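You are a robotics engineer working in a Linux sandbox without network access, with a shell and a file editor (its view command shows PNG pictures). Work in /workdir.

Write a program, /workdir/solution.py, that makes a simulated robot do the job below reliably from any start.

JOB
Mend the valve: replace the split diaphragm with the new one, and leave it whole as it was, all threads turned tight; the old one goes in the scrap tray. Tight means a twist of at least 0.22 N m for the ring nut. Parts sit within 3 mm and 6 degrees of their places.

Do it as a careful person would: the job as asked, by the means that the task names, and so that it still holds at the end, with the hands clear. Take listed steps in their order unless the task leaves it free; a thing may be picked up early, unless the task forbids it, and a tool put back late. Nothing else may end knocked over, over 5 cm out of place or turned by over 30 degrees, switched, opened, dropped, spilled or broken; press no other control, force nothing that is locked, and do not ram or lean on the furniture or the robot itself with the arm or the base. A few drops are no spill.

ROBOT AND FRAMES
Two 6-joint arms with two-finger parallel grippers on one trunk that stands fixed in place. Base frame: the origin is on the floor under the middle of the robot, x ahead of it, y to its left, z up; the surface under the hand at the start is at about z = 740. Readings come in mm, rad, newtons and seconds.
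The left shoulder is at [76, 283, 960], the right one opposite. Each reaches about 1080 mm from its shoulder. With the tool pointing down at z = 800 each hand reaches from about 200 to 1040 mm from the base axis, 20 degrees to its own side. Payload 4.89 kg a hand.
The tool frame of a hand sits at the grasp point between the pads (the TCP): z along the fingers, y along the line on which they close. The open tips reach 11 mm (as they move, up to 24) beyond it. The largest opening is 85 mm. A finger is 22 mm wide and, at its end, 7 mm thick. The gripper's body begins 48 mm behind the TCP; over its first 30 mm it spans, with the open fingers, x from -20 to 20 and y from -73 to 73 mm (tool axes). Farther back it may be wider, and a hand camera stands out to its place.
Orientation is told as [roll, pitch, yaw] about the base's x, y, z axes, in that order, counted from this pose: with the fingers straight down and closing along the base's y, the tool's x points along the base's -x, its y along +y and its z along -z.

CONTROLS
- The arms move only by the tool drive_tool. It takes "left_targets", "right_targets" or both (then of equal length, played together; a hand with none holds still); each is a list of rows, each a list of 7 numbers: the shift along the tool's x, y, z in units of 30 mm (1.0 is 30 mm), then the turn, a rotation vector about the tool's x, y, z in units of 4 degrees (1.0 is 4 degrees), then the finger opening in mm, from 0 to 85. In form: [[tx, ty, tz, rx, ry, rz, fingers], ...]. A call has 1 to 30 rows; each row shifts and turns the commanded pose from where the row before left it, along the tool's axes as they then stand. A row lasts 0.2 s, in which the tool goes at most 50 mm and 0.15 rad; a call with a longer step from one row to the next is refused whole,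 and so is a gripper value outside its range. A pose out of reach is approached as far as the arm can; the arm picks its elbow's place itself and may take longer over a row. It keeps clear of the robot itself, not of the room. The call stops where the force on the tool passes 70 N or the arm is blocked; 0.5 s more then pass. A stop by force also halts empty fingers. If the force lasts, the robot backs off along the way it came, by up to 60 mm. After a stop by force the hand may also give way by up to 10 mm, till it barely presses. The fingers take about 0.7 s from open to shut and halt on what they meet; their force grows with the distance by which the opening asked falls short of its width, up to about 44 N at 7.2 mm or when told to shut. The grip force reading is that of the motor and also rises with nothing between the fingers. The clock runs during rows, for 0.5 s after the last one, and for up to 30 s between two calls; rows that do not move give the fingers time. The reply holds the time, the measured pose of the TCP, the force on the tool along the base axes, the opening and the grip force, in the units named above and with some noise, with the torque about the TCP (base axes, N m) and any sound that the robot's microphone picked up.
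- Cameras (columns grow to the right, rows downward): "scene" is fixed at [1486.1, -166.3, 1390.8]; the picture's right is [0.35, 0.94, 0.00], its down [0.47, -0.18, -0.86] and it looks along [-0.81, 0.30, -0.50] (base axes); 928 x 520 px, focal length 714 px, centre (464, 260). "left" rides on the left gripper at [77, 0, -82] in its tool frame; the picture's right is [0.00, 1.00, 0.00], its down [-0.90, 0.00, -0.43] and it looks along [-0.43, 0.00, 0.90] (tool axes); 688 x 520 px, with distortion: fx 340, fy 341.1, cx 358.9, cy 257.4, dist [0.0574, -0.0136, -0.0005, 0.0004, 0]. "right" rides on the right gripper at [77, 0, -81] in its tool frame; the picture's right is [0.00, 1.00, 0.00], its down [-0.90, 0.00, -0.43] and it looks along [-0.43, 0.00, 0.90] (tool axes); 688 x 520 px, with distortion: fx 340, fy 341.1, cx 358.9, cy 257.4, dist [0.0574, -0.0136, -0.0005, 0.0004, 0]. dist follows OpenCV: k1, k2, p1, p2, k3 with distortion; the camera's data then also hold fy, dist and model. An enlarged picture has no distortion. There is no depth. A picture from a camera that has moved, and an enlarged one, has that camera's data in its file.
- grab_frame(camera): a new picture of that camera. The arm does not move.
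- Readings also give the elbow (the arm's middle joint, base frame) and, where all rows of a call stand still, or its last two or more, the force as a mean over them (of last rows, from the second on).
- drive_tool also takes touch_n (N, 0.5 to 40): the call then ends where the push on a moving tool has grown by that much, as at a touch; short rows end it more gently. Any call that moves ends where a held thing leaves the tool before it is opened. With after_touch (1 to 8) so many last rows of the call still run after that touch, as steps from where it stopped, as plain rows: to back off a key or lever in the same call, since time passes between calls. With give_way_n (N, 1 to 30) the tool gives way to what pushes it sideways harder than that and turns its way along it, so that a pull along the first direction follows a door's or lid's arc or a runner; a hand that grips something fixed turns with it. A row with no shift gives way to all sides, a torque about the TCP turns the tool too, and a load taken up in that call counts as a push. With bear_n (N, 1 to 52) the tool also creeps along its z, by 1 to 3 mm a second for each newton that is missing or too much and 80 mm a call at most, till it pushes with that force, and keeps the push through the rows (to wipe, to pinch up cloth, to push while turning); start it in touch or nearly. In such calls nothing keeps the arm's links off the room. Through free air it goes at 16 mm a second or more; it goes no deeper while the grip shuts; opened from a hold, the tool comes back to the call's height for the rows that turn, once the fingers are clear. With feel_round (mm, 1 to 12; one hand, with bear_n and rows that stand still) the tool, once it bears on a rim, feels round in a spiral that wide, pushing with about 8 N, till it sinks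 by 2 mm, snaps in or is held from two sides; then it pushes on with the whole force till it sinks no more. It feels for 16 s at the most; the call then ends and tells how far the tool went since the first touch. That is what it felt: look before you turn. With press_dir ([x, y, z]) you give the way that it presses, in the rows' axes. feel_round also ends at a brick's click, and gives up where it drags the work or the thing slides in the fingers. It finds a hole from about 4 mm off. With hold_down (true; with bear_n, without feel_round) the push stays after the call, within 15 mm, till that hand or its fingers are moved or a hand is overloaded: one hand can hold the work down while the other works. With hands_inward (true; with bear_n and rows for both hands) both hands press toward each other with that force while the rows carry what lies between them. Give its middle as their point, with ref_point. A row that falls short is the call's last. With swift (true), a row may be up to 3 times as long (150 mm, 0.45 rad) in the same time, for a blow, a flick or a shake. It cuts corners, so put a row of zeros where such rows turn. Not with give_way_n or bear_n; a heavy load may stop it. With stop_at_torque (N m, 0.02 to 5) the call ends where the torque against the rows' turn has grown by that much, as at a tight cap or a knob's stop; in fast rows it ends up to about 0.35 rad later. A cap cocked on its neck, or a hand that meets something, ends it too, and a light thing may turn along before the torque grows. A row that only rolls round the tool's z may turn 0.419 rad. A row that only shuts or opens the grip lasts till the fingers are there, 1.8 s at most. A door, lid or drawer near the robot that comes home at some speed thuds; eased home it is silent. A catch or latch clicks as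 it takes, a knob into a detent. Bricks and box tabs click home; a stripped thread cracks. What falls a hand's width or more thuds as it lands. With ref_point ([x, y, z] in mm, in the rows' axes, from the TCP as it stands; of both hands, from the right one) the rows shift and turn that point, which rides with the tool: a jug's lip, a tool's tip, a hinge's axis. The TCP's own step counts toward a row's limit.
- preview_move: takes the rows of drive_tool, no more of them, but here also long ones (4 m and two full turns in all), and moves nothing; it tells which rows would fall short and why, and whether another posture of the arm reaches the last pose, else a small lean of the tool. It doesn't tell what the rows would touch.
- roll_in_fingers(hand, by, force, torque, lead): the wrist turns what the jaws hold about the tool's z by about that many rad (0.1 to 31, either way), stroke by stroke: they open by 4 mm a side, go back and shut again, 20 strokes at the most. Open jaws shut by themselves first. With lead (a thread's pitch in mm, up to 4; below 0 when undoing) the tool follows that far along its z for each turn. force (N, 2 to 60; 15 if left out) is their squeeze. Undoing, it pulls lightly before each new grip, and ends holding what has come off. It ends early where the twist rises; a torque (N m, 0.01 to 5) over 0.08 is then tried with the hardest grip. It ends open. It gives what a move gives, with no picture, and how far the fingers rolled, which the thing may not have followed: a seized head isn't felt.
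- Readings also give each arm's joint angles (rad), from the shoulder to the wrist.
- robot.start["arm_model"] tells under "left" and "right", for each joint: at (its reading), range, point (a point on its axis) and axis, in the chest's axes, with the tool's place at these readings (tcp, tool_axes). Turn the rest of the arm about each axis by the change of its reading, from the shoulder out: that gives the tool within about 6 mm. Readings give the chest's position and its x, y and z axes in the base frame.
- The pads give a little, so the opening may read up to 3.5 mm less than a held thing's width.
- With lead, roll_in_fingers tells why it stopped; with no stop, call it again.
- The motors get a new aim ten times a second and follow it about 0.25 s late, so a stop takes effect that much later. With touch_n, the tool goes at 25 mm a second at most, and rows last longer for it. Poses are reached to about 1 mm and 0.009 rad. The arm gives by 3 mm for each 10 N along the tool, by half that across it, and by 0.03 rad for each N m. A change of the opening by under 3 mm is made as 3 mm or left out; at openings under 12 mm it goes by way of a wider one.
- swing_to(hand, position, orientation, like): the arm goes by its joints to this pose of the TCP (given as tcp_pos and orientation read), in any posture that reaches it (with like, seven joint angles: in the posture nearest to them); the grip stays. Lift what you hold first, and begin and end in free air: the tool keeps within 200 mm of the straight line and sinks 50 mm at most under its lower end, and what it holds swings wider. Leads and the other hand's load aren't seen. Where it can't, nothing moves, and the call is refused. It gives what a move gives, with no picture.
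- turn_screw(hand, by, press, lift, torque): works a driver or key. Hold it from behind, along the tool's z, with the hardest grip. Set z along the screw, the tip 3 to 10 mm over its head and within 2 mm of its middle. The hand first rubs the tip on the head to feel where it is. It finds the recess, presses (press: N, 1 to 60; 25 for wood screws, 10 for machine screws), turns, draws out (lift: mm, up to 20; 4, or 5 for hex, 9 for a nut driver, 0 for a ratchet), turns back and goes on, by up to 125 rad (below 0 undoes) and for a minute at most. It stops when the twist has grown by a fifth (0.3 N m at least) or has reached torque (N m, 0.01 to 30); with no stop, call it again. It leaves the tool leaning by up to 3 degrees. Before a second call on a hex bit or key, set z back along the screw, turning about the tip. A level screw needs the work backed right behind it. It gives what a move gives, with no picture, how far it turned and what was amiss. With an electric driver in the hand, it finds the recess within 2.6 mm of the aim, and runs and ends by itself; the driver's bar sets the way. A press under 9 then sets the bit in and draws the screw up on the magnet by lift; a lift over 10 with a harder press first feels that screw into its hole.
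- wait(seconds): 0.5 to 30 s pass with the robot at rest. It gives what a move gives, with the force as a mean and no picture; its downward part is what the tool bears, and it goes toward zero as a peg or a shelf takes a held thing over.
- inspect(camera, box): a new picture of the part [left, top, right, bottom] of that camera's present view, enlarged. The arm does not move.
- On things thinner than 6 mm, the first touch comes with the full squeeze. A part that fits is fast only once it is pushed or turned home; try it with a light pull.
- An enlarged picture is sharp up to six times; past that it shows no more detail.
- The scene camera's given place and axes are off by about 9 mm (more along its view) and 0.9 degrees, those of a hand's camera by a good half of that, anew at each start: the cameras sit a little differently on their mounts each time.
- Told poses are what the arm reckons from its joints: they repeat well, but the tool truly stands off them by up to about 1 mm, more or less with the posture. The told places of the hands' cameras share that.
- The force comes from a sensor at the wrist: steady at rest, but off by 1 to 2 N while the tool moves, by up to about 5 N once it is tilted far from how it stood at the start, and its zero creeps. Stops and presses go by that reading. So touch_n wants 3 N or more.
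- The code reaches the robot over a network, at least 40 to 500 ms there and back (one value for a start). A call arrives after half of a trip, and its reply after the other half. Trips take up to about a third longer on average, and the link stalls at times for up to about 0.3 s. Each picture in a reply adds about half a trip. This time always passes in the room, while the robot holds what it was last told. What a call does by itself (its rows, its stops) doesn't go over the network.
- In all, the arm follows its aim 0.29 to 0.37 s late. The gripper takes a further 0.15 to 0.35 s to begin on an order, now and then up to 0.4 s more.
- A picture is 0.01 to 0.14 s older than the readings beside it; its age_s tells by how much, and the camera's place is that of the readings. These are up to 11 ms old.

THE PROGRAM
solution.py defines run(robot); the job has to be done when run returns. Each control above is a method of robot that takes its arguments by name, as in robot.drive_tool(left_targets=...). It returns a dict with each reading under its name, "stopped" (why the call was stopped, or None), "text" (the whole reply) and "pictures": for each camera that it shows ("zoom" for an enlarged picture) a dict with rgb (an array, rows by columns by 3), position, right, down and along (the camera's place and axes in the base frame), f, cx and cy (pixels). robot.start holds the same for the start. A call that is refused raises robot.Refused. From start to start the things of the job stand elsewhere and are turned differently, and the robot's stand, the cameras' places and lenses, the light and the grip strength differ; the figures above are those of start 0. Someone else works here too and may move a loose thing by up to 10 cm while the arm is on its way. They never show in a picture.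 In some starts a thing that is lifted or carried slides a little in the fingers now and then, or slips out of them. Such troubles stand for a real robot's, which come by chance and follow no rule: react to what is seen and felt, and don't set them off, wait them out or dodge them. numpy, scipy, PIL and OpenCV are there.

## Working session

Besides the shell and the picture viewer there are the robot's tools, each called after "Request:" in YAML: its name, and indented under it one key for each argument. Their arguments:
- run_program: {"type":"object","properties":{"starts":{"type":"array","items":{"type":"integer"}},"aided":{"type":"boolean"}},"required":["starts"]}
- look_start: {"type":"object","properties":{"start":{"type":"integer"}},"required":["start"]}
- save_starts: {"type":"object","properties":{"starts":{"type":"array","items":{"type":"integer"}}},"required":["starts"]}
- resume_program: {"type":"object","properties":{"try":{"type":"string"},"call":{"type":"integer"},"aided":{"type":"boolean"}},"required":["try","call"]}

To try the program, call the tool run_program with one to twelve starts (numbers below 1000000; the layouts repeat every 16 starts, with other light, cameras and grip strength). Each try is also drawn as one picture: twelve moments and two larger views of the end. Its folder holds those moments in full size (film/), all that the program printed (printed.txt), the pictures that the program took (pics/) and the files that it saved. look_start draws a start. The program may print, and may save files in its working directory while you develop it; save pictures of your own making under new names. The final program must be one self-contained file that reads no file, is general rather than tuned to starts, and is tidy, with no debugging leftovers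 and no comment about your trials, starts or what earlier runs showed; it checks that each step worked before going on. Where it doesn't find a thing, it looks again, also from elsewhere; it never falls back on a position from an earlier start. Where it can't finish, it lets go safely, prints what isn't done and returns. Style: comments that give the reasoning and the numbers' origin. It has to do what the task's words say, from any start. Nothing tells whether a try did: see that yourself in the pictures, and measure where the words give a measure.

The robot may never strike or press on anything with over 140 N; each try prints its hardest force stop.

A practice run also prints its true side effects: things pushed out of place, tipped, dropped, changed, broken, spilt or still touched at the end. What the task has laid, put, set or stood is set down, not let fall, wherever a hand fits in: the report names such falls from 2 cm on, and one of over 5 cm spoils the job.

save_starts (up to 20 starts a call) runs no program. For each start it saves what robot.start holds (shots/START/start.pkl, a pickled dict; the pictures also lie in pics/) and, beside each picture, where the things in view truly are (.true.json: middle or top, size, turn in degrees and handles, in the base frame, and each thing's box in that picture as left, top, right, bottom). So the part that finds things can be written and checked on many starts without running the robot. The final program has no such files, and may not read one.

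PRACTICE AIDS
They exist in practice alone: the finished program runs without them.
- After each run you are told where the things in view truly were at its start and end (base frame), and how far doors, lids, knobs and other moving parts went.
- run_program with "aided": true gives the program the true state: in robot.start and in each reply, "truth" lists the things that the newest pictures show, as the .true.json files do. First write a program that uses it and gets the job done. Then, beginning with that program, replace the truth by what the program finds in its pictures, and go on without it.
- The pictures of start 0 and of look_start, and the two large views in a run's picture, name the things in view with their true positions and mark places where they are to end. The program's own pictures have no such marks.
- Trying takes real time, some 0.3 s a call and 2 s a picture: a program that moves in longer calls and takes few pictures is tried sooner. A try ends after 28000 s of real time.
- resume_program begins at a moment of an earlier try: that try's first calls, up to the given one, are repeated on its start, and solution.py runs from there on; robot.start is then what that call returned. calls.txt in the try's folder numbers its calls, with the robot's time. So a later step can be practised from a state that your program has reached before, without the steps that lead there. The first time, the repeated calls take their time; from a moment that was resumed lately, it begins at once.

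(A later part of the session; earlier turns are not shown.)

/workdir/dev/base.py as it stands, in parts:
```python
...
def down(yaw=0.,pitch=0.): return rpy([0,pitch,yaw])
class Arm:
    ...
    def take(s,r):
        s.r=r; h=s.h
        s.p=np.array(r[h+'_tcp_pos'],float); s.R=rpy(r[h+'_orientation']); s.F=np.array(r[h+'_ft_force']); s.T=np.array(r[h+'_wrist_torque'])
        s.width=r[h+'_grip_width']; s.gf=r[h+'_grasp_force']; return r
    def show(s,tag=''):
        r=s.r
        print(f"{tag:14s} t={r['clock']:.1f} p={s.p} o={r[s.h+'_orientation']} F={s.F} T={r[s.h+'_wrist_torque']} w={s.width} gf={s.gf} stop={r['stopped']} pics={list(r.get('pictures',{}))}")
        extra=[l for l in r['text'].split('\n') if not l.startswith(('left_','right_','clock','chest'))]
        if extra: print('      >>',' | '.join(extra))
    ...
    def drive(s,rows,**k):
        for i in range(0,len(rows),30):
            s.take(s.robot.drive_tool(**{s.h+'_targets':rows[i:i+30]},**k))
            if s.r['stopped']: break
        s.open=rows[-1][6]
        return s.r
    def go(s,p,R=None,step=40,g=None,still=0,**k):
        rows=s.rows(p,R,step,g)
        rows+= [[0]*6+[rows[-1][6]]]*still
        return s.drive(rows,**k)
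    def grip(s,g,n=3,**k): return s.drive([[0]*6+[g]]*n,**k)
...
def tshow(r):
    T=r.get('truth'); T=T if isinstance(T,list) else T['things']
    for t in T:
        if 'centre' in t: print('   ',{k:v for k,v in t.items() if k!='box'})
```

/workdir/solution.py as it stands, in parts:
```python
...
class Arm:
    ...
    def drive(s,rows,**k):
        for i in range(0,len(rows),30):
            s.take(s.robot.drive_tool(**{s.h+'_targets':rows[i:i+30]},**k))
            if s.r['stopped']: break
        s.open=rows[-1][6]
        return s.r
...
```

```bash
cd /workdir; d=$(ls -d runs/* | tail -1); head -c 5000 $d/printed.txt | tail -n +7| cut -c1-330; ls $d/pics | grep png | tr '\n' ' '
```

```text
800 every row is in reach
900 every row is in reach
930 every row is in reach
950 every row is in reach
970 every row is in reach
1000 left hand would fall short: row 1 (row 1: joint 3 at its end (1 is at the shoulder); short by 11.0 mm and 0.0 rad; no clear posture reaches the last pose from here; it does with the tool turned by [0.0, -0.524, 0.0] rad about the base axes)
a              t=2.8 p=[ 750.2  130.  1050.4] o=[0.003, 0.003, -0.002] F=[-0.7  0.   0.2] T=[-0.01, -0.1, 0.0] w=85.1 gf=0.2 stop=None pics=[]
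      >> left joints allow a turn about the tool's z of: [3.142, -2.793]
b              t=5.9 p=[899.8 130.8 900.9] o=[-0.002, -0.002, 0.0] F=[0.3 0.9 0.5] T=[-0.13, 0.05, -0.01] w=85.1 gf=0.1 stop=None pics=[]
      >> left joints allow a turn about the tool's z of: [3.142, -2.793]
still          t=8.1 p=[899.9 130.9 899.9] o=[-0.002, -0.002, 0.0] F=[0.4 0.7 0. ] T=[-0.1, 0.06, 0.01] w=85.1 gf=0.0 stop=None pics=[]
      >> left joints allow a turn about the tool's z of: [3.142, -2.793]
still          t=9.4 p=[900.  130.9 900. ] o=[-0.002, -0.002, 0.0] F=[ 0.9  0.5 -0.3] T=[-0.05, 0.13, 0.0] w=85.1 gf=0.1 stop=None pics=[]
      >> left joints allow a turn about the tool's z of: [3.142, -2.793]
c              t=10.3 p=[900.2 129.4 900. ] o=[-0.002, -0.002, 0.0] F=[0.4 0.4 0.5] T=[-0.04, 0.07, 0.01] w=85.1 gf=0.0 stop=None pics=[]
      >> left joints allow a turn about the tool's z of: [3.142, -2.793]
Traceback (most recent call last):
  File "solution.py", line 57, in run
    a.take(robot.grab_frame(camera='left')); a.show('frame')
    ~~~~~~^^^^^^^^^^^^^^^^^^^^^^^^^^^^^^^^^
  File "solution.py", line 12, in take
    s.p=np.array(r[h+'_tcp_pos'],float); s.R=rpy(r[h+'_orientation']); s.F=np.array(r[h+'_ft_force']); s.T=np.array(r[h+'_wrist_torque'])
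                 ~^^^^^^^^^^^^^^
KeyError: 'left_tcp_pos'
000_left.png 000_right.png 000_scene.png 013_left.png 
```

```bash
cd /workdir; python3 - <<'E'
s=open('dev/base.py').read()
s=s.replace("        s.r=r; h=s.h\n","        h=s.h\n        if h+'_tcp_pos' not in r: s.pic=r; return r\n        s.r=r\n")
s=s.replace("""not l.startswith(('left_','right_','clock','chest'))""","""not l.startswith(('left_','right_','clock','chest','left joints allow','right joints allow'))""")
s=s.replace(""" pics={list(r.get('pictures',{}))}""","")
open('dev/base.py','w').write(s)
E
cat > dev/e1.py <<'E'
def run(robot):
    a=Arm(robot)
    V=np.array([900.,130.])
    a.go([750,130,1000],down()); a.show('a')
    a.go([*V,900],down(),step=30,still=3); a.show('b')
    print(a.r['text'], list(a.r))
    Z=[[0]*6+[85]]
    for k in range(4):
        a.drive([[0,0.3/30,0,0,0,0,85]]+Z*2); a.show('+y .3')
    for k in range(6):
        a.drive([[0,-0.3/30,0,0,0,0,85]]+Z*2); a.show('-y .3')
    for k in range(3):
        a.drive([[0,1,0,0,0,0,85]]+Z*2); a.show('+y 30')
        a.drive([[0,-1,0,0,0,0,85]]+Z*2); a.show('-y 30')
    for k in range(2):
        a.drive([[0,0,-1,0,0,0,85]]+Z*2); a.show('up 30')
        a.drive([[0,0,1,0,0,0,85]]+Z*2); a.show('dn 30')
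    for k in range(4):
        a.drive([[-0.3/30,0,0,0,0,0,85]]+Z*2); a.show('+x .3')
    for k in range(4):
        a.drive([[0.3/30,0,0,0,0,0,85]]+Z*2); a.show('-x .3')
    for k in range(4):
        a.go([*V,900],down(),still=2); a.show('c')
    r=robot.grab_frame(camera='left'); print(r['text'],list(r))
    a.go([*V,863],down(),g=45,step=10); a.show('d')
    a.go([*V,863],down()); a.show('d')
    a.grip(0); a.show('grip')
    a.grip(0); a.show('grip')
    a.take(robot.grab_frame(camera='left'))
    for i in range(10):
        a.drive([[0,0,-1/30,0,0,0,0]]+[[0]*7]*2); a.show('pull')
    tshow(robot.grab_frame(camera='left'))
    tshow(robot.grab_frame(camera='scene'))
E
cat dev/base.py dev/e1.py > solution.py
```

```text
(no output)
```

Request:
run_program:
  starts: [11]
  aided: true

```text
start 11: the program ran to its end; ended at 65 s after 52 calls; force stops 0; side effects: wv keeper is still touched; picture: runs/005_start11/film.png
truly, at the start (base frame, mm): new diaphragm middle [800.0, -6.0, 754.0], turned -92.0 degrees; solenoid coil middle [900.0, 130.0, 823.0], turned 0.0 degrees; ring nut middle [900.0, 130.0, 795.0], turned 0.0 degrees; retaining cap middle [900.0, 130.0, 848.0], turned 0.0 degrees; scrap tray top [608.0, 153.0, 744.0], turned -27.0 degrees; scrap tray middle [608.0, 153.0, 751.0], turned -27.0 degrees; leaflet middle [794.0, 409.0, 873.0], turned 4.0 degrees
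truly, at the end (base frame, mm): new diaphragm middle [800.0, -6.0, 754.0], turned -92.0 degrees; guide tube middle [900.0, 130.0, 821.0], turned 0.0 degrees; solenoid coil middle [900.0, 129.0, 823.0], turned 0.0 degrees; ring nut middle [900.0, 130.0, 795.0], turned 0.0 degrees; retaining cap middle [900.0, 130.0, 858.0], turned 0.0 degrees; scrap tray top [608.0, 153.0, 744.0], turned -27.0 degrees; leaflet middle [794.0, 409.0, 873.0], turned 4.0 degrees; scrap tray middle [608.0, 153.0, 751.0], turned -27.0 degrees
61.2 p=[900.4 129.9 870.1] o=[-0.002, 0.0, 0.0] F=[0.1 0.5 0.7] T=[-0.07, 0.02, -0.02] w=28.1 gf=41.8 stop=None
pull           t=62.5 p=[900.4 130.1 871. ] o=[-0.002, 0.0, 0.0] F=[0.5 0.4 0.1] T=[-0.05, 0.07, -0.01] w=28.1 gf=41.8 stop=None
pull           t=63.8 p=[900.3 130.  872.1] o=[-0.002, 0.0, 0.0] F=[-0.1  0.1  0.5] T=[0.0, -0.01, 0.0] w=28.1 gf=41.8 stop=None
pull           t=65.1 p=[900.3 130.1 873. ] o=[-0.002, 0.0, 0.0] F=[ 0.1  0.6 -0.1] T=[-0.05, 0.02, -0.01] w=28.1 gf=41.8 stop=None
    {'name': 'new diaphragm', 'centre': [800.0, -6.0, 754.0], 'size': [32.0, 32.0, 27.0], 'yaw': -92.0, 'tilt': 0, 'foot_top_z': [740.0, 767.0]}
    {'name': 'guide tube', 'centre': [900.0, 130.0, 821.0], 'size': [39.0, 39.0, 58.0], 'yaw': 0.0, 'tilt': 0, 'foot_top_z': [792.0, 850.0]}
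    {'name': 'solenoid coil', 'centre': [900.0, 129.0, 823.0], 'size': [38.0, 38.0, 36.0], 'yaw': 0.0, 'tilt': 0, 'foot_top_z': [805.0, 841.0]}
    {'name': 'ring nut', 'centre': [900.0, 130.0, 795.0], 'size': [53.0, 53.0, 19.0], 'yaw': 0.0, 'tilt': 0, 'foot_top_z': [786.0, 805.0]}
    {'name': 'retaining cap', 'centre': [900.0, 130.0, 858.0], 'size': [28.0, 28.0, 14.0], 'yaw': 0.0, 'tilt': 0, 'foot_top_z': [851.0, 865.0]}
    {'name': 'leaflet', 'centre': [794.0, 409.0, 873.0], 'size': [420.0, 193.0, 265.0], 'yaw': 4.0, 'tilt': 0, 'foot_top_z': [740.0, 1005.0]}
    {'name': 'scrap tray', 'centre': [608.0, 153.0, 751.0], 'size': [110.0, 85.0, 22.0], 'yaw': -27.0, 'tilt': 0, 'foot_top_z': [740.0, 762.0]}
    {'name': 'new diaphragm', 'centre': [800.0, -6.0, 754.0], 'size': [32.0, 32.0, 27.0], 'yaw': -92.0, 'tilt': 0, 'foot_top_z': [740.0, 767.0]}
    {'name': 'guide tube', 'centre': [900.0, 130.0, 821.0], 'size': [39.0, 39.0, 58.0], 'yaw': 0.0, 'tilt': 0, 'foot_top_z': [792.0, 850.0]}
    {'name': 'solenoid coil', 'centre': [900.0, 129.0, 823.0], 'size': [38.0, 38.0, 36.0], 'yaw': 0.0, 'tilt': 0, 'foot_top_z': [805.0, 841.0]}
    {'name': 'ring nut', 'centre': [900.0, 130.0, 795.0], 'size': [53.0, 53.0, 19.0], 'yaw': 0.0, 'tilt': 0, 'foot_top_z': [786.0, 805.0]}
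    {'name': 'retaining cap', 'centre': [900.0, 130.0, 858.0], 'size': [28.0, 28.0, 14.0], 'yaw': 0.0, 'tilt': 0, 'foot_top_z': [851.0, 865.0]}
    {'name': 'leaflet', 'centre': [794.0, 409.0, 873.0], 'size': [420.0, 193.0, 265.0], 'yaw': 4.0, 'tilt': 0, 'foot_top_z': [740.0, 1005.0]}
    {'name': 'scrap tray', 'centre': [608.0, 153.0, 751.0], 'size': [110.0, 85.0, 22.0], 'yaw': -27.0, 'tilt': 0, 'foot_top_z': [740.0, 762.0]}
```

```bash
cd /workdir; d=$(ls -d runs/* | tail -1); head -c 8000 $d/printed.txt | cut -c1-230; ls $d/pics | grep png | tr '\n' ' '
```

```text
a              t=2.3 p=[ 750.9  129.7 1000.1] o=[0.003, 0.003, -0.002] F=[-0.3  0.3 -0.1] T=[-0.05, -0.03, 0.0] w=85.1 gf=0.2 stop=None
b              t=4.8 p=[898.9 130.5 900.2] o=[-0.002, -0.002, 0.0] F=[-0.4  0.2  0.4] T=[-0.02, -0.04, 0.0] w=85.1 gf=0.1 stop=None
clock: 4.8
left_tcp_pos: [898.9, 130.5, 900.2]
left_orientation: [-0.002, -0.002, 0.0]
left_ft_force: [-0.4, 0.2, 0.4]
left_mean force: [0.06, 0.35, 0.48]
left_wrist_torque: [-0.02, -0.04, 0.0]
left_grip_width: 85.1
left_grasp_force: 0.1
left_joint angles: [0.18, 1.133, 0.0, 0.433, 1.567, 1.569, 0.18]
left_elbow: [436.9, 343.9, 1140.0]
right_tcp_pos: [547.9, -116.5, 1064.5]
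right_orientation: [0.002, 0.0, -0.002]
right_ft_force: [0.2, 0.3, -0.2]
right_mean force: [0.07, 0.47, -0.24]
right_wrist_torque: [-0.04, 0.04, 0.0]
right_grip_width: 85.1
right_grasp_force: 0.1
right_joint angles: [0.321, 0.173, 0.0, 1.583, 1.756, 1.571, 0.321]
right_elbow: [127.0, -389.9, 1379.0]
left joints allow a turn about the tool's z of: [3.142, -2.793]
chest position: [0.0, 0.1, 960.1]
chest axes: [[1.0, 0.0, 0.0], [0.0, 1.0, 0.0], [0.0, 0.0, 1.0]] ['stopped', 'text', 'clock', 'left_tcp_pos', 'left_orientation', 'left_ft_force', 'left_mean force', 'left_wrist_torque', 'left_grip_width', 'left_grasp_force', 'left
+y .3          t=6.1 p=[899.  130.5 900.2] o=[-0.002, -0.002, 0.0] F=[-0.2  0.3  0.1] T=[-0.04, -0.01, 0.01] w=85.1 gf=0.0 stop=None
+y .3          t=7.4 p=[900.  131.4 900.2] o=[-0.002, -0.002, 0.0] F=[-0.6 -0.2 -0.3] T=[0.02, -0.08, 0.0] w=85.1 gf=0.0 stop=None
+y .3          t=8.7 p=[899.9 131.3 900.2] o=[-0.002, -0.002, 0.0] F=[-0.6 -0.2 -0.4] T=[0.02, -0.09, 0.0] w=85.1 gf=0.1 stop=None
+y .3          t=10.0 p=[900.  131.3 900.2] o=[-0.002, -0.002, 0.0] F=[-0.6 -0.4 -0.2] T=[0.05, -0.09, 0.01] w=85.1 gf=0.0 stop=None
-y .3          t=11.3 p=[900.  131.3 900.2] o=[-0.002, -0.002, 0.0] F=[-0.4 -0.4 -0.2] T=[0.05, -0.06, 0.0] w=85.1 gf=0.1 stop=None
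-y .3          t=12.6 p=[900.  131.3 900.2] o=[-0.002, -0.002, 0.0] F=[-0.2 -0.1 -0.4] T=[0.01, -0.04, 0.0] w=85.1 gf=0.0 stop=None
-y .3          t=13.8 p=[900.  131.3 900.2] o=[-0.002, -0.002, 0.0] F=[-0.4  0.3 -0.1] T=[-0.04, -0.06, 0.01] w=85.1 gf=0.0 stop=None
-y .3          t=15.1 p=[899.1 130.6 900.1] o=[-0.002, -0.002, 0.0] F=[ 0.1  0.4 -0.5] T=[-0.06, 0.01, 0.0] w=85.1 gf=0.0 stop=None
-y .3          t=16.4 p=[899.2 130.6 900.1] o=[-0.002, -0.002, 0.0] F=[ 0.3  0.2 -0.8] T=[-0.03, 0.04, 0.0] w=85.1 gf=0.0 stop=None
-y .3          t=17.7 p=[900.  130.2 900. ] o=[-0.002, -0.002, 0.0] F=[-0.2  0.8 -0.6] T=[-0.11, -0.03, -0.01] w=85.1 gf=0.1 stop=None
+y 30          t=19.0 p=[899.3 160.3 900.7] o=[-0.002, -0.002, 0.0] F=[ 0.6 -0.1  0.2] T=[0.0, 0.07, 0.01] w=85.1 gf=0.1 stop=None
-y 30          t=20.3 p=[899.4 130.1 900.3] o=[-0.002, -0.002, 0.0] F=[0.  0.4 0.2] T=[-0.05, 0.01, 0.0] w=85.1 gf=0.0 stop=None
+y 30          t=21.8 p=[898.9 160.4 900.3] o=[-0.002, -0.002, 0.0] F=[-0.1  0.3  0.3] T=[-0.04, -0.03, 0.0] w=85.1 gf=0.0 stop=None
-y 30          t=23.1 p=[899.7 130.  900.8] o=[-0.002, -0.002, 0.0] F=[0.5 0.1 0.5] T=[0.01, 0.07, -0.01] w=85.1 gf=0.1 stop=None
+y 30          t=24.4 p=[899.5 160.3 900.3] o=[-0.002, -0.002, 0.0] F=[-0.1 -0.1  0.7] T=[0.02, -0.03, 0.01] w=85.1 gf=0.1 stop=None
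-y 30          t=25.7 p=[899.8 129.8 900.5] o=[-0.002, -0.002, 0.0] F=[ 0.7  0.8 -0.2] T=[-0.11, 0.1, 0.0] w=85.1 gf=0.0 stop=None
up 30          t=26.9 p=[899.3 130.4 930.5] o=[-0.002, -0.002, 0.0] F=[0.2 0.8 0.4] T=[-0.11, 0.04, -0.02] w=85.1 gf=0.1 stop=None
dn 30          t=28.3 p=[899.5 130.1 900.5] o=[-0.002, -0.002, 0.0] F=[ 0.   0.6 -0.1] T=[-0.08, -0.02, 0.0] w=85.1 gf=0.0 stop=None
up 30          t=29.5 p=[899.4 130.2 930.4] o=[-0.002, -0.002, 0.0] F=[0.1 0.6 0.5] T=[-0.09, 0.03, -0.01] w=85.1 gf=0.2 stop=None
dn 30          t=30.8 p=[899.7 130.1 900.4] o=[-0.002, -0.002, 0.0] F=[-0.3 -0.6 -0.1] T=[0.11, -0.04, 0.01] w=85.1 gf=0.0 stop=None
+x .3          t=32.1 p=[899.7 130.1 900.5] o=[-0.002, -0.002, 0.0] F=[ 0.  -0.5  0.1] T=[0.09, 0.01, 0.01] w=85.1 gf=0.2 stop=None
+x .3          t=33.4 p=[899.7 130.1 900.5] o=[-0.002, -0.002, 0.0] F=[-0.4 -0.1  0.3] T=[0.02, -0.05, 0.02] w=85.1 gf=0.0 stop=None
+x .3          t=34.7 p=[900.6 129.3 900.3] o=[-0.002, -0.002, 0.0] F=[ 0.  -0.6  0. ] T=[0.08, -0.01, 0.0] w=85.1 gf=0.1 stop=None
+x .3          t=36.0 p=[901.1 130.3 900.4] o=[-0.002, -0.002, 0.0] F=[ 0.  -0.2  0.3] T=[0.03, 0.01, 0.0] w=85.1 gf=0.0 stop=None
-x .3          t=37.3 p=[901.1 130.2 900.4] o=[-0.002, -0.002, 0.0] F=[ 0.  -0.3  0.4] T=[0.04, 0.0, -0.01] w=85.1 gf=0.1 stop=None
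-x .3          t=38.6 p=[899.6 130.  900.5] o=[-0.002, -0.002, 0.0] F=[0.4 0.2 0.2] T=[-0.01, 0.07, 0.01] w=85.1 gf=0.0 stop=None
-x .3          t=39.9 p=[899.7 130.  900.5] o=[-0.002, -0.002, 0.0] F=[0.2 0.1 0.2] T=[0.01, 0.03, 0.01] w=85.1 gf=0.0 stop=None
-x .3          t=41.2 p=[899.7 130.  900.5] o=[-0.002, -0.002, 0.0] F=[ 0.6 -0.2  0.4] T=[0.05, 0.09, 0.01] w=85.1 gf=0.1 stop=None
c              t=42.5 p=[899.7 130.  900.5] o=[-0.002, -0.002, 0.0] F=[0.5 0.  0.3] T=[0.02, 0.09, 0.01] w=85.1 gf=0.0 stop=None
c              t=43.8 p=[899.5 129.8 899.5] o=[-0.002, -0.002, 0.0] F=[0.4 0.4 0.5] T=[-0.04, 0.07, 0.01] w=85.1 gf=0.1 stop=None
c              t=45.0 p=[901.2 130.  900.4] o=[0.004, 0.006, 0.0] F=[ 0.   0.6 -0.1] T=[-0.08, -0.01, 0.02] w=85.1 gf=0.1 stop=None
c              t=46.3 p=[899.3 130.  899.4] o=[-0.002, -0.002, 0.0] F=[-0.1  0.6  0.2] T=[-0.08, -0.02, 0.0] w=85.1 gf=0.0 stop=None
taken ['stopped', 'text', 'taken', 'truth', 'pictures']
d              t=47.9 p=[900.3 130.2 863.3] o=[-0.002, -0.002, 0.0] F=[-1.1  0.3  0.2] T=[-0.03, -0.16, 0.0] w=45.1 gf=0.1 stop=None
d              t=48.8 p=[900.1 130.3 863.5] o=[-0.002, -0.002, 0.0] F=[-0.6  0.9  0.5] T=[-0.11, -0.09, 0.01] w=45.1 gf=0.0 stop=None
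grip           t=50.7 p=[900.1 130.1 863.8] o=[-0.002, -0.002, -0.002] F=[-0.1  0.2  1.9] T=[-0.1, -0.03, -0.02] w=28.1 gf=42.0 stop=None
grip           t=52.0 p=[900.1 130.1 863.8] o=[-0.002, -0.002, -0.002] F=[0.  0.1 2.1] T=[-0.08, -0.02, -0.02] w=28.1 gf=41.7 stop=None
pull           t=53.5 p=[900.1 130.1 863.8] o=[-0.002, 0.0, 0.0] F=[ 0.3  0.7 -0.1] T=[-0.1, 0.0, -0.01] w=28.1 gf=42.3 stop=None
pull           t=54.8 p=[900.1 130.1 863.8] o=[-0.002, 0.0, 0.0] F=[ 0.   0.6 -2.7] T=[-0.08, 0.0, -0.02] w=28.1 gf=42.0 stop=None
pull           t=56.0 p=[900.1 130.1 863.8] o=[-0.002, 0.0, -0.002] F=[-0.5  0.9 -5.8] T=[-0.13, 0.0, -0.01] w=28.1 gf=42.0 stop=None
pull           t=57.3 p=[900.5 130.1 867.3] o=[-0.002, -0.002, 0.0] F=[0.2 0.2 0.5] T=[-0.02, 0.03, 0.01] w=28.1 gf=41.6 stop=None
      >> heard: pop
pull           t=58.6 p=[900.5 130.3 868.1] o=[-0.002, 0.0, 0.0] F=[0.1 0.5 0.6] T=[-0.05, 0.03, -0.01] w=28.1 gf=41.8 stop=None
pull           t=59.9 p=[900.3 130.  869.1] o=[-0.002, 0.0, 0.0] F=[0.  0.4 0.4] T=[-0.03, 0.01, -0.02] w=28.1 gf=41.9 stop=None
pull           t=61.2 p=[900.4 129.9 870.1] o=[-0.002, 0.0, 0.0] F=[0.1 0.5 0.7] T=[-0.07, 0.02, -0.02] w=28.1 gf=41.8 stop=None
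pull           t=62.5 p=[900.4 130.1 871. ] o=[-0.002, 0.0, 0.0] F=[0.5 0.4 0.1] T=[-0.05, 0.07, -0.01] w=28.1 gf=41.8 stop=None
pull           t=63.8 p=[900.3 130.  872.1] o=[-0.002, 0.0, 0.0] F=[-0.1  0.1  0.5] T=[0.0, -0.01, 0.0] w=28.1 gf=41.8 stop=None
pull           t=65.1 p=[900.3 130.1 873. ] o=[-0.002, 0.0, 0.0] F=[ 0.1  0.6 -0.1] T=[-0.05, 0.02, -0.01] w=28.1 gf=41.8 stop=None
    {'name': 'new diaphragm', 'centre': [800.0, -6.0, 754.0], 'size': [32.0, 32.0, 27.0], 'yaw': -92.0, 'tilt': 0, 'foot_top_z': [740.0, 767.0]}
    {'name': 'guide tube', 'centre': [900.0, 130.0, 821.0], 'size': [39.0, 39.0, 58.0], 'yaw': 0.0, 'tilt': 0, 'foot_top_z': [792.0, 850.
000_left.png 000_right.png 000_scene.png 043_left.png 049_left.png 063_left.png 064_scene.png 
```

```bash
cd /workdir; cat > dev/mont.py <<'E'
import sys, cv2, numpy as np
# usage: mont.py out cols scale files...   (file may carry :l,t,r,b crop)
out,cols,sc=sys.argv[1],int(sys.argv[2]),float(sys.argv[3])
ims=[]
for f in sys.argv[4:]:
    c=None
    if ':' in f: f,c=f.split(':'); c=list(map(int,c.split(',')))
    im=cv2.imread(f)
    if c: im=im[c[1]:c[3],c[0]:c[2]]
    im=cv2.resize(im,None,fx=sc,fy=sc,interpolation=cv2.INTER_AREA if sc<1 else cv2.INTER_CUBIC)
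    cv2.putText(im,f.split('/')[-1][:-4],(4,14),0,0.45,(0,255,255),1); ims.append(im)
H=max(i.shape[0] for i in ims); W=max(i.shape[1] for i in ims)
rows=-(-len(ims)//cols); M=np.zeros((rows*H,cols*W,3),np.uint8)
for k,i in enumerate(ims): M[k//cols*H:k//cols*H+i.shape[0],k%cols*W:k%cols*W+i.shape[1]]=i
cv2.imwrite(out,M)
E
d=runs/005_start11/pics; python3 dev/mont.py my/m.png 2 1 $d/043_left.png $d/063_left.png
```

```text
(no output)
```

View /workdir/my/m.png

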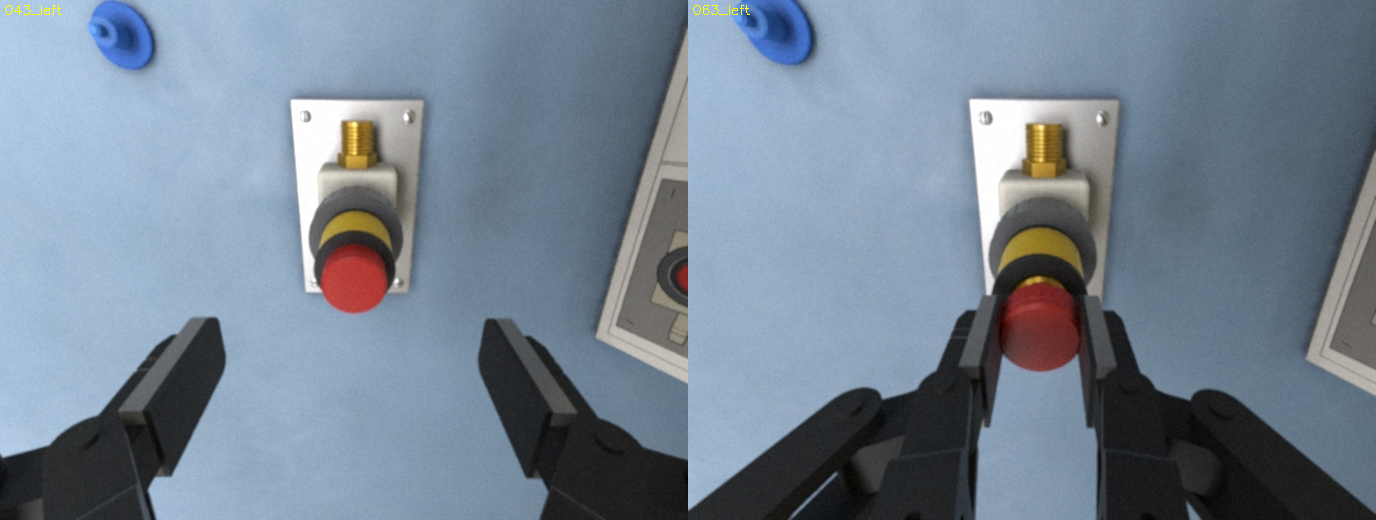

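```bash
cd /workdir; cat > dev/base.py <<'E'
import numpy as np, cv2, pickle, time
from scipy.spatial.transform import Rotation as Rot
np.set_printoptions(precision=2, suppress=True, linewidth=200)
R0=np.diag([-1.,1.,-1.])
def rpy(o): return Rot.from_euler('xyz',o).as_matrix()@R0
def down(yaw=0.,pitch=0.): return rpy([0,pitch,yaw])
class Arm:
    def __init__(s,robot,hand='left'):
        s.robot=robot; s.h=hand; s.take(robot.start); s.open=min(85.,s.width) if s.gf<5 else 0.; s.sync()
    def sync(s): s.cp=s.p.copy(); s.cR=s.R.copy()
    def take(s,r):
        h=s.h
        if h+'_tcp_pos' not in r: s.pic=r; return r
        s.r=r
        s.p=np.array(r[h+'_tcp_pos'],float); s.R=rpy(r[h+'_orientation']); s.F=np.array(r.get(h+'_mean force',r[h+'_ft_force'])); s.T=np.array(r[h+'_wrist_torque'])
        s.width=r[h+'_grip_width']; s.gf=r[h+'_grasp_force']; return r
    def show(s,tag=''):
        r=s.r
        print(f"{tag:10s} t={r['clock']:.0f} p={s.p} c-p={s.cp-s.p} o={r[s.h+'_orientation']} F={s.F} T={r[s.h+'_wrist_torque']} w={s.width} gf={s.gf} {r['stopped'] or ''}")
        extra=[l for l in r['text'].split('\n') if not l.startswith(('left_','right_','clock','chest','left joints allow','right joints allow'))]
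        if extra: print('      >>',' | '.join(extra))
    def rows(s,p,R=None,step=40,g=None,turn=0.12):
        p0=s.cp; Ra=s.cR
        R=Ra if R is None else R; g=s.open if g is None else g
        d=np.array(p,float)-p0; w=Rot.from_matrix(Ra.T@R).as_rotvec()
        n=max(1,int(np.ceil(max(np.linalg.norm(d)/step,np.linalg.norm(w)/turn))))
        out=[]; Rc=Ra
        for i in range(n):
            out.append([*(Rc.T@d/n/30),*(np.degrees(w/n)/4),g]); Rc=Rc@Rot.from_rotvec(w/n).as_matrix()
        return [[float(x) for x in r] for r in out]
    def drive(s,rows,**k):
        for i in range(0,len(rows),30):
            s.take(s.robot.drive_tool(**{s.h+'_targets':rows[i:i+30]},**k))
            for r in rows[i:i+30]:
                s.cp=s.cp+s.cR@np.array(r[:3])*30; s.cR=s.cR@Rot.from_rotvec(np.radians(np.array(r[3:6])*4)).as_matrix()
            if s.r['stopped']: s.sync(); break
        s.open=rows[-1][6]
        return s.r
    def go(s,p,R=None,step=40,g=None,still=0,**k):
        rows=s.rows(p,R,step,g)
        rows+= [[0]*6+[rows[-1][6]]]*still
        return s.drive(rows,**k)
    def at(s,p,R=None,step=40,g=None):
        # arrive from 3 mm above in slow rows, then shift the reckoned command onto what is read
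        p=np.array(p,float)
        rows=s.rows(p+[0,0,3],R,step,g); g=rows[-1][6]
        rows+=[[0,0,1.5/30,0,0,0,g]]*2+[[0]*6+[g]]*2
        s.drive(rows)
        if np.linalg.norm(s.p-p)>0.7 and not s.r['stopped']:
            s.sync(); s.drive(s.rows(p+[0,0,3],R,step,g)+[[0,0,1.5/30,0,0,0,g]]*2+[[0]*6+[g]]*2)
    def z(s,z,step=20,**k): return s.go([s.cp[0],s.cp[1],z],step=step,**k)
    def grip(s,g,n=3,**k): return s.drive([[0]*6+[g]]*n,**k)
    def zoom(s,P,half=50,cam='scene'):
        c=s.robot.start['pictures'][cam] if 'pictures' in s.robot.start and cam in s.robot.start['pictures'] and cam=='scene' else s.robot.grab_frame(camera=cam)['pictures'][cam]
        d=np.array(P)-c['position']; z=d@c['along']; u=c['cx']+c['f']*(d@c['right'])/z; v=c['cy']+c['f']*(d@c['down'])/z
        h=half*c['f']/z
        r=s.robot.inspect(camera=cam,box=[int(max(0,u-h)),int(max(0,v-h)),int(min(c['rgb'].shape[1],u+h)),int(min(520,v+h))]); return r
def truth(r,name):
    for t in r['truth']:
        if t['name']==name and 'centre' in t: return t
def tshow(r,skip=('leaflet','scrap tray')):
    print('   T:','; '.join(f"{t['name']} {t['centre']} {t['size']} y{t['yaw']} t{t['tilt']} {t['foot_top_z']}" for t in r['truth'] if 'centre' in t and t['name'] not in skip).replace('.0',''))
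E
cat > dev/e1.py <<'E'
def run(robot):
    a=Arm(robot)
    V=np.array([900.,130.])
    a.go([750,130,1000],down())
    a.go([*V,900],down(),step=30)
    def move(z,w,spot,up,foot):
        a.at([*V,z],down(),g=w+14); a.grip(0); a.show('grip')
        a.z(z+6,step=1); a.show('pull')
        a.z(z+up,step=10); a.show('up')
        park(spot,z-foot+740)
    def park(spot,zt):
        a.go([*spot,a.cp[2]]); a.z(zt+5); a.go([*spot,zt-6],step=1,touch_n=3); a.show('touch')
        a.grip(min(85,a.width+14)); a.show('open'); a.z(900); a.go([*V,900],down()); tshow(a.zoom([*V,810],60)); tshow(robot.grab_frame(camera='left'))
    move(866.5,28,(760,60),25,841)
    move(842,38,(700,-20),60,805)
    a.at([*V,808.5],down(),g=70); a.grip(0); a.show('grip')
    a.take(robot.roll_in_fingers(hand='left',by=-31,force=30,lead=-2)); a.sync(); a.show('roll')
    tshow(a.zoom([*V,810],60)); tshow(robot.grab_frame(camera='left'))
E
cat dev/base.py dev/e1.py > solution.py; cat > dev/last.sh <<'E'
#!/bin/bash
d=$(ls -d /workdir/runs/* | tail -1); echo $d; head -c ${1:-9000} $d/printed.txt | cut -c1-${2:-600}; ls $d/pics | grep png | tr '\n' ' '; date
E
chmod +x dev/last.sh
```

```text
(no output)
```

Request:
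run_program:
  starts: [11]
  aided: true

```text
start 11: the program ran to its end; ended at 119 s after 33 calls; force stops 0; side effects: none; picture: runs/006_start11/film.png
truly, at the start (base frame, mm): new diaphragm middle [800.0, -6.0, 754.0], turned -92.0 degrees; solenoid coil middle [900.0, 130.0, 823.0], turned 0.0 degrees; ring nut middle [900.0, 130.0, 795.0], turned 0.0 degrees; retaining cap middle [900.0, 130.0, 848.0], turned 0.0 degrees; scrap tray top [608.0, 153.0, 744.0], turned -27.0 degrees; scrap tray middle [608.0, 153.0, 751.0], turned -27.0 degrees; leaflet middle [794.0, 409.0, 873.0], turned 4.0 degrees
truly, at the end (base frame, mm): new diaphragm middle [800.0, -6.0, 754.0], turned -92.0 degrees; guide tube middle [900.0, 130.0, 821.0], turned 0.0 degrees; solenoid coil middle [700.0, -21.0, 758.0], turned 0.0 degrees; ring nut middle [900.0, 130.0, 800.0], turned 140.0 degrees; retaining cap middle [760.0, 60.0, 747.0], turned 0.0 degrees; scrap tray top [608.0, 153.0, 744.0], turned -27.0 degrees; leaflet middle [794.0, 409.0, 873.0], turned 4.0 degrees; scrap tray middle [608.0, 153.0, 751.0], turned -27.0 degrees
0.2] o=[0.002, -0.004, -0.002] F=[0.3  0.38 1.83] T=[0.01, 0.01, -0.04] w=37.7 gf=42.0 
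pull       t=29 p=[900.2 129.8 847.1] c-p=[-0.2  0.2  0.9] o=[0.002, -0.002, 0.0] F=[ 0.5  0.8 -0.7] T=[-0.12, 0.07, -0.01] w=37.7 gf=41.8 
up         t=31 p=[900.7 129.3 901. ] c-p=[-0.7  0.7  1. ] o=[0.002, -0.002, 0.0] F=[-0.5  0.6 -1.1] T=[-0.09, -0.07, -0.01] w=37.7 gf=42.0 
touch      t=37 p=[700.3 -21.  777.3] c-p=[0. 0. 0.] o=[0.002, -0.004, 0.0] F=[-0.1  0.   0. ] T=[0.02, -0.03, 0.02] w=37.7 gf=41.8 stopped in row 7 (left hand): the force on the tool changed by as much as was asked; the commanded pose now lies on the row's line, as far along as the tool got
      >> stopped in row 7 (left hand): the force on the tool changed by as much as was asked; the commanded pose now lies on the row's line, as far along as the tool got
open       t=39 p=[700.3 -21.  777.3] c-p=[0. 0. 0.] o=[0.002, -0.004, 0.0] F=[-0.21  0.03  0.08] T=[0.07, -0.07, 0.02] w=51.4 gf=0.1 
   T: new diaphragm [800, -6, 754] [32, 32, 27] y-92 t0 [740, 767]; guide tube [900, 130, 821] [39, 39, 58] y0 t0 [792, 850]; solenoid coil [700, -21, 758] [38, 38, 36] y0 t0 [740, 776]; ring nut [900, 130, 795] [53, 53, 19] y0 t0 [786, 805]; retaining cap [760, 60, 747] [28, 28, 14] y0 t0 [740, 754]
   T: new diaphragm [800, -6, 754] [32, 32, 27] y-92 t0 [740, 767]; guide tube [900, 130, 821] [39, 39, 58] y0 t0 [792, 850]; solenoid coil [700, -21, 758] [38, 38, 36] y0 t0 [740, 776]; ring nut [900, 130, 795] [53, 53, 19] y0 t0 [786, 805]; retaining cap [760, 60, 747] [28, 28, 14] y0 t0 [740, 754]
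grip       t=49 p=[899.9 130.  808.3] c-p=[0.1 0.  0.2] o=[-0.002, 0.003, 0.0] F=[-1.02  0.8   0.94] T=[-0.47, -0.06, 0.18] w=52.9 gf=41.1 
roll       t=119 p=[900.2 129.4 814.3] c-p=[0. 0. 0.] o=[-0.005, 0.002, 2.445] F=[ 0.64  0.05 -0.07] T=[0.02, 0.09, 0.0] w=65.9 gf=0.1 
      >> fingers rolled: -15.01 | strokes: 6
   T: new diaphragm [800, -6, 754] [32, 32, 27] y-92 t0 [740, 767]; guide tube [900, 130, 821] [39, 39, 58] y0 t0 [792, 850]; solenoid coil [700, -21, 758] [38, 38, 36] y0 t0 [740, 776]; ring nut [900, 130, 800] [53, 53, 19] y140 t0 [791, 810]; retaining cap [760, 60, 747] [28, 28, 14] y0 t0 [740, 754]
   T: new diaphragm [800, -6, 754] [32, 32, 27] y-92 t0 [740, 767]; guide tube [900, 130, 821] [39, 39, 58] y0 t0 [792, 850]; solenoid coil [700, -21, 758] [38, 38, 36] y0 t0 [740, 776]; ring nut [900, 130, 800] [53, 53, 19] y140 t0 [791, 810]; retaining cap [760, 60, 747] [28, 28, 14] y0 t0 [740, 754]
```

```bash
cd /workdir; dev/last.sh 3500; tail -3 $(ls -d runs/* | tail -1)/calls.txt
```

```text
/workdir/runs/006_start11
grip       t=8 p=[900.2 130.1 866.7] c-p=[-0.2 -0.1 -0.2] o=[-0.003, 0.0, -0.001] F=[-0.11 -0.27 -0.08] T=[-0.14, -0.05, 0.01] w=28.1 gf=42.0 
pull       t=10 p=[899.4 130.6 873. ] c-p=[ 0.6 -0.6 -0.5] o=[-0.002, 0.0, -0.001] F=[ 1.2 -1.   0.3] T=[0.07, 0.08, 0.0] w=28.1 gf=41.9 
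      >> heard: pop
up         t=11 p=[899.6 130.7 891.8] c-p=[ 0.4 -0.7 -0.3] o=[-0.002, 0.0, -0.001] F=[ 0.3 -0.7  0.4] T=[0.1, 0.05, -0.01] w=28.1 gf=41.9 
touch      t=17 p=[759.8  60.3 765.2] c-p=[0. 0. 0.] o=[-0.002, 0.0, -0.001] F=[0.  0.8 1.1] T=[-0.1, -0.01, 0.0] w=28.1 gf=41.7 stopped in row 8 (left hand): the force on the tool changed by as much as was asked; the commanded pose now lies on the row's line, as far along as the tool got
      >> stopped in row 8 (left hand): the force on the tool changed by as much as was asked; the commanded pose now lies on the row's line, as far along as the tool got
open       t=18 p=[759.8  60.3 765.3] c-p=[ 0.   0.  -0.1] o=[-0.002, 0.0, -0.001] F=[0.21 0.82 0.9 ] T=[-0.06, 0.02, 0.0] w=42.2 gf=0.0 
   T: new diaphragm [800, -6, 754] [32, 32, 27] y-92 t0 [740, 767]; guide tube [900, 130, 821] [39, 39, 58] y0 t0 [792, 850]; solenoid coil [900, 130, 823] [38, 38, 36] y0 t0 [805, 841]; ring nut [900, 130, 795] [53, 53, 19] y0 t0 [786, 805]; retaining cap [760, 60, 747] [28, 28, 14] y0 t0 [740, 754]
   T: new diaphragm [800, -6, 754] [32, 32, 27] y-92 t0 [740, 767]; guide tube [900, 130, 821] [39, 39, 58] y0 t0 [792, 850]; solenoid coil [900, 130, 823] [38, 38, 36] y0 t0 [805, 841]; ring nut [900, 130, 795] [53, 53, 19] y0 t0 [786, 805]; retaining cap [760, 60, 747] [28, 28, 14] y0 t0 [740, 754]
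grip       t=27 p=[900.3 129.6 842.2] c-p=[-0.3  0.4 -0.2] o=[0.002, -0.004, -0.002] F=[0.3  0.38 1.83] T=[0.01, 0.01, -0.04] w=37.7 gf=42.0 
pull       t=29 p=[900.2 129.8 847.1] c-p=[-0.2  0.2  0.9] o=[0.002, -0.002, 0.0] F=[ 0.5  0.8 -0.7] T=[-0.12, 0.07, -0.01] w=37.7 gf=41.8 
up         t=31 p=[900.7 129.3 901. ] c-p=[-0.7  0.7  1. ] o=[0.002, -0.002, 0.0] F=[-0.5  0.6 -1.1] T=[-0.09, -0.07, -0.01] w=37.7 gf=42.0 
touch      t=37 p=[700.3 -21.  777.3] c-p=[0. 0. 0.] o=[0.002, -0.004, 0.0] F=[-0.1  0.   0. ] T=[0.02, -0.03, 0.02] w=37.7 gf=41.8 stopped in row 7 (left hand): the force on the tool changed by as much as was asked; the commanded pose now lies on the row's line, as far along as the tool got
      >> stopped in row 7 (left hand): the force on the tool changed by as much as was asked; the commanded pose now lies on the row's line, as far along as the tool got
open       t=39 p=[700.3 -21.  777.3] c-p=[0. 0. 0.] o=[0.002, -0.004, 0.0] F=[-0.21  0.03  0.08] T=[0.07, -0.07, 0.02] w=51.4 gf=0.1 
   T: new diaphragm [800, -6, 754] [32, 32, 27] y-92 t0 [740, 767]; guide tube [900, 130, 821] [39, 39, 58] y0 t0 [792, 850]; solenoid coil [700, -21, 758] [38, 38, 36] y0 t0 [740, 776]; ring nut [900, 130, 795] [53, 53, 19] y0 t0 [786, 805]; retaining cap [760, 60, 747] [28, 28, 14] y0 t0 [740, 754]
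   T: new diaphragm [800, -6, 754] [32, 32, 27] y-92 t0 [740, 767]; guide tube [900, 130, 821] [39, 39, 58] y0 t0 [792, 850]; solenoid coil [700, -21, 758] [38, 38, 36] y0 t0 [740, 776]; ring nut [900, 130, 795] [53, 53, 19] y0 t0 [786, 805]; retaining cap [760, 60, 747] [28, 28, 14] y0 t0 [740, 754]
grip       t=49 p=[899.9 130.  808.3] c-p=[0.1 0.  0.2] o=[-0.002, 0.003, 0.0] F=[-1.02  0.8   0.94] T=[-0.47, -0.06, 0.18] w=52.9 gf=41.1 
roll       t=119 p=[900.2 129.4 814.3] c-p=[0. 0. 0.] o=[-0.005, 0.002, 2.445] F=[ 0.64  0.05
000_left.png 000_right.png 000_scene.png 016_zoom.png 017_left.png 033_zoom.png 034_left.png 041_zoom.png 042_left.png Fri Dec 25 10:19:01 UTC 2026
31 118.8 s roll_in_fingers
32 118.9 s inspect
33 119.0 s grab_frame
```

```bash
cd /workdir; python3 - <<'E'
s=open('dev/base.py').read()
s=s.replace(""" {r['stopped'] or ''}")""",""" {(r['stopped'] or '')[:90]}")""")
s=s.replace("""('left_','right_','clock',""","""('stopped in','left_','right_','clock',""")
s=s.replace("""for t in r['truth'] if 'centre' in t and t['name'] not in skip)""","""for t in r['truth'] if 'centre' in t and t['name'] not in skip and (only is None or any(o in t['name'] for o in only)))""")
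s=s.replace("def tshow(r,skip=","def tshow(r,only=None,skip=")
open('dev/base.py','w').write(s)
E
cat > dev/e1.py <<'E'
def run(robot):
    a=Arm(robot)
    V=np.array([900.,130.])
    a.take(robot.roll_in_fingers(hand='left',by=-31,force=30,lead=-2)); a.sync(); a.show('roll')
    tshow(a.zoom([*V,810],60),['nut','tube'])
    if a.gf<5:
        a.take(robot.roll_in_fingers(hand='left',by=-31,force=30,lead=-2)); a.sync(); a.show('roll')
        tshow(a.zoom([*V,810],60),['nut','tube'])
E
cat dev/base.py dev/e1.py > solution.py
```

```text
(no output)
```

Request:
resume_program:
  try: "runs/006_start11"
  call: 31
  aided: true

```text
start 11: the program ran to its end; ended at 151 s after 3 calls; force stops 0; side effects: wv nut is still touched; picture: runs/007_start11/film.png
truly, at the start (base frame, mm): new diaphragm middle [800.0, -6.0, 754.0], turned -92.0 degrees; solenoid coil middle [900.0, 130.0, 823.0], turned 0.0 degrees; ring nut middle [900.0, 130.0, 795.0], turned 0.0 degrees; retaining cap middle [900.0, 130.0, 848.0], turned 0.0 degrees; scrap tray top [608.0, 153.0, 744.0], turned -27.0 degrees; scrap tray middle [608.0, 153.0, 751.0], turned -27.0 degrees; leaflet middle [794.0, 409.0, 873.0], turned 4.0 degrees
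truly, at the end (base frame, mm): new diaphragm middle [800.0, -6.0, 754.0], turned -92.0 degrees; guide tube middle [900.0, 130.0, 821.0], turned 0.0 degrees; solenoid coil middle [700.0, -21.0, 758.0], turned 0.0 degrees; ring nut middle [900.0, 130.0, 807.0], turned 140.0 degrees; retaining cap middle [760.0, 60.0, 747.0], turned 0.0 degrees; scrap tray top [608.0, 153.0, 744.0], turned -27.0 degrees; leaflet middle [794.0, 409.0, 873.0], turned 4.0 degrees; scrap tray middle [608.0, 153.0, 751.0], turned -27.0 degrees
roll       t=151 p=[899.8 130.3 821.4] c-p=[0. 0. 0.] o=[0.001, -0.012, 2.443] F=[-0.2  0.3  0.6] T=[-0.04, -0.03, 0.0] w=52.9 gf=41.4 it has come off its thread and is still held
      >> fingers rolled: -6.283 | strokes: 3 | stopped: it has come off its thread and is still held
   T: guide tube [900, 130, 821] [39, 39, 58] y0 t0 [792, 850]; ring nut [900, 130, 807] [53, 53, 19] y140 t0 [797, 817]
```

```bash
cd /workdir; cat > dev/e1.py <<'E'
def run(robot):
    a=Arm(robot)
    V=np.array([900.,130.])
    robot.start['pictures']={'scene':robot.grab_frame(camera='scene')['pictures']['scene']}
    def park(spot,zt):
        a.go([*spot,a.cp[2]]); a.z(zt+5); a.go([*spot,zt-6],step=1,touch_n=3); a.show('touch')
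        a.grip(min(85,a.width+14)); a.z(900); a.go([*V,900],down()); tshow(a.zoom([*V,810],50)); robot.grab_frame(camera='left')
    a.z(890,step=10); a.show('up'); a.go([*V,890],down())
    robot.grab_frame(camera='left')
    park((780,200),808.5-786+740)
    a.at([*V,843],down(),g=40); a.grip(0); a.show('grip')
    a.z(853,step=1); a.show('pull'); a.z(905,step=5); a.show('up')
    tshow(a.zoom([*V,840],70),['tube','plunger','split']); robot.grab_frame(camera='left')
    park((830,30),843-792+740)
    a.zoom([830,30,770],40)
E
cat dev/base.py dev/e1.py > solution.py; tail -2 runs/007_start11/calls.txt
```

```text
33 150.9 s grab_frame
34 151.1 s inspect
```

Request:
resume_program:
  try: "runs/007_start11"
  call: 32
  aided: true

```text
start 11: the program ran to its end; ended at 190 s after 27 calls; force stops 0; side effects: none; picture: runs/008_start11/film.png
truly, at the start (base frame, mm): new diaphragm middle [800.0, -6.0, 754.0], turned -92.0 degrees; solenoid coil middle [900.0, 130.0, 823.0], turned 0.0 degrees; ring nut middle [900.0, 130.0, 795.0], turned 0.0 degrees; retaining cap middle [900.0, 130.0, 848.0], turned 0.0 degrees; scrap tray top [608.0, 153.0, 744.0], turned -27.0 degrees; scrap tray middle [608.0, 153.0, 751.0], turned -27.0 degrees; leaflet middle [794.0, 409.0, 873.0], turned 4.0 degrees
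truly, at the end (base frame, mm): new diaphragm middle [800.0, -6.0, 754.0], turned -92.0 degrees; plunger middle [900.0, 130.0, 822.0], turned 0.0 degrees; guide tube middle [830.0, 29.0, 769.0], turned 0.0 degrees; solenoid coil middle [700.0, -21.0, 758.0], turned 0.0 degrees; ring nut middle [780.0, 200.0, 750.0], turned 1.0 degrees; retaining cap middle [760.0, 60.0, 747.0], turned 0.0 degrees; split diaphragm middle [900.0, 130.0, 801.0], turned 0.0 degrees; scrap tray top [608.0, 153.0, 744.0], turned -27.0 degrees; leaflet middle [794.0, 409.0, 873.0], turned 4.0 degrees; scrap tray middle [608.0, 153.0, 751.0], turned -27.0 degrees
up         t=153 p=[899.8 130.1 889.9] c-p=[0.2 0.2 0.1] o=[0.002, -0.012, 2.443] F=[0.3 0.  0.5] T=[0.02, 0.05, 0.0] w=52.9 gf=41.1 
touch      t=164 p=[780.1 200.2 764.7] c-p=[0. 0. 0.] o=[0.0, 0.002, 0.005] F=[-0.3  0.1  0.9] T=[-0.01, -0.04, 0.03] w=52.9 gf=41.3 stopped in row 6 (left hand): the force on the tool changed by as much as was asked; the c
   T: new diaphragm [800, -6, 754] [32, 32, 27] y-92 t0 [740, 767]; guide tube [900, 130, 821] [39, 39, 58] y0 t0 [792, 850]; solenoid coil [700, -21, 758] [38, 38, 36] y0 t0 [740, 776]; ring nut [780, 200, 750] [53, 53, 19] y1 t0 [740, 759]; retaining cap [760, 60, 747] [28, 28, 14] y0 t0 [740, 754]
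grip       t=173 p=[899.6 129.6 843.2] c-p=[ 0.4  0.4 -0.2] o=[0.0, 0.0, -0.003] F=[0.19 1.13 0.45] T=[-0.13, 0.03, 0.01] w=20.7 gf=42.4 
pull       t=176 p=[899.5 130.  852.5] c-p=[ 0.5 -0.   0.5] o=[0.0, 0.0, -0.003] F=[ 0.4  0.2 -0.5] T=[-0.03, 0.04, -0.01] w=20.7 gf=42.0 
up         t=179 p=[899.7 129.2 904.7] c-p=[0.3 0.8 0.3] o=[0.0, 0.0, -0.003] F=[-0.2  0.6  0.1] T=[-0.06, -0.02, -0.01] w=20.7 gf=41.9 
   T: plunger [900, 130, 822] [14, 14, 28] y0 t0 [808, 836]; guide tube [900, 129, 883] [39, 39, 58] y0 t0 [854, 912]; split diaphragm [900, 130, 801] [32, 32, 27] y0 t0 [788, 815]
touch      t=185 p=[829.2  29.7 790.6] c-p=[0. 0. 0.] o=[0.0, 0.0, -0.003] F=[0.  0.2 0.7] T=[-0.01, -0.03, 0.01] w=20.7 gf=41.7 stopped in row 8 (left hand): the force on the tool changed by as much as was asked; the c
   T: new diaphragm [800, -6, 754] [32, 32, 27] y-92 t0 [740, 767]; plunger [900, 130, 822] [14, 14, 28] y0 t0 [808, 836]; guide tube [830, 29, 769] [39, 39, 58] y0 t0 [740, 798]; solenoid coil [700, -21, 758] [38, 38, 36] y0 t0 [740, 776]; ring nut [780, 200, 750] [53, 53, 19] y1 t0 [740, 759]; retaining cap [760, 60, 747] [28, 28, 14] y0 t0 [740, 754]; split diaphragm [900, 130, 801] [32, 32, 27] y0 t0 [788, 815]
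```

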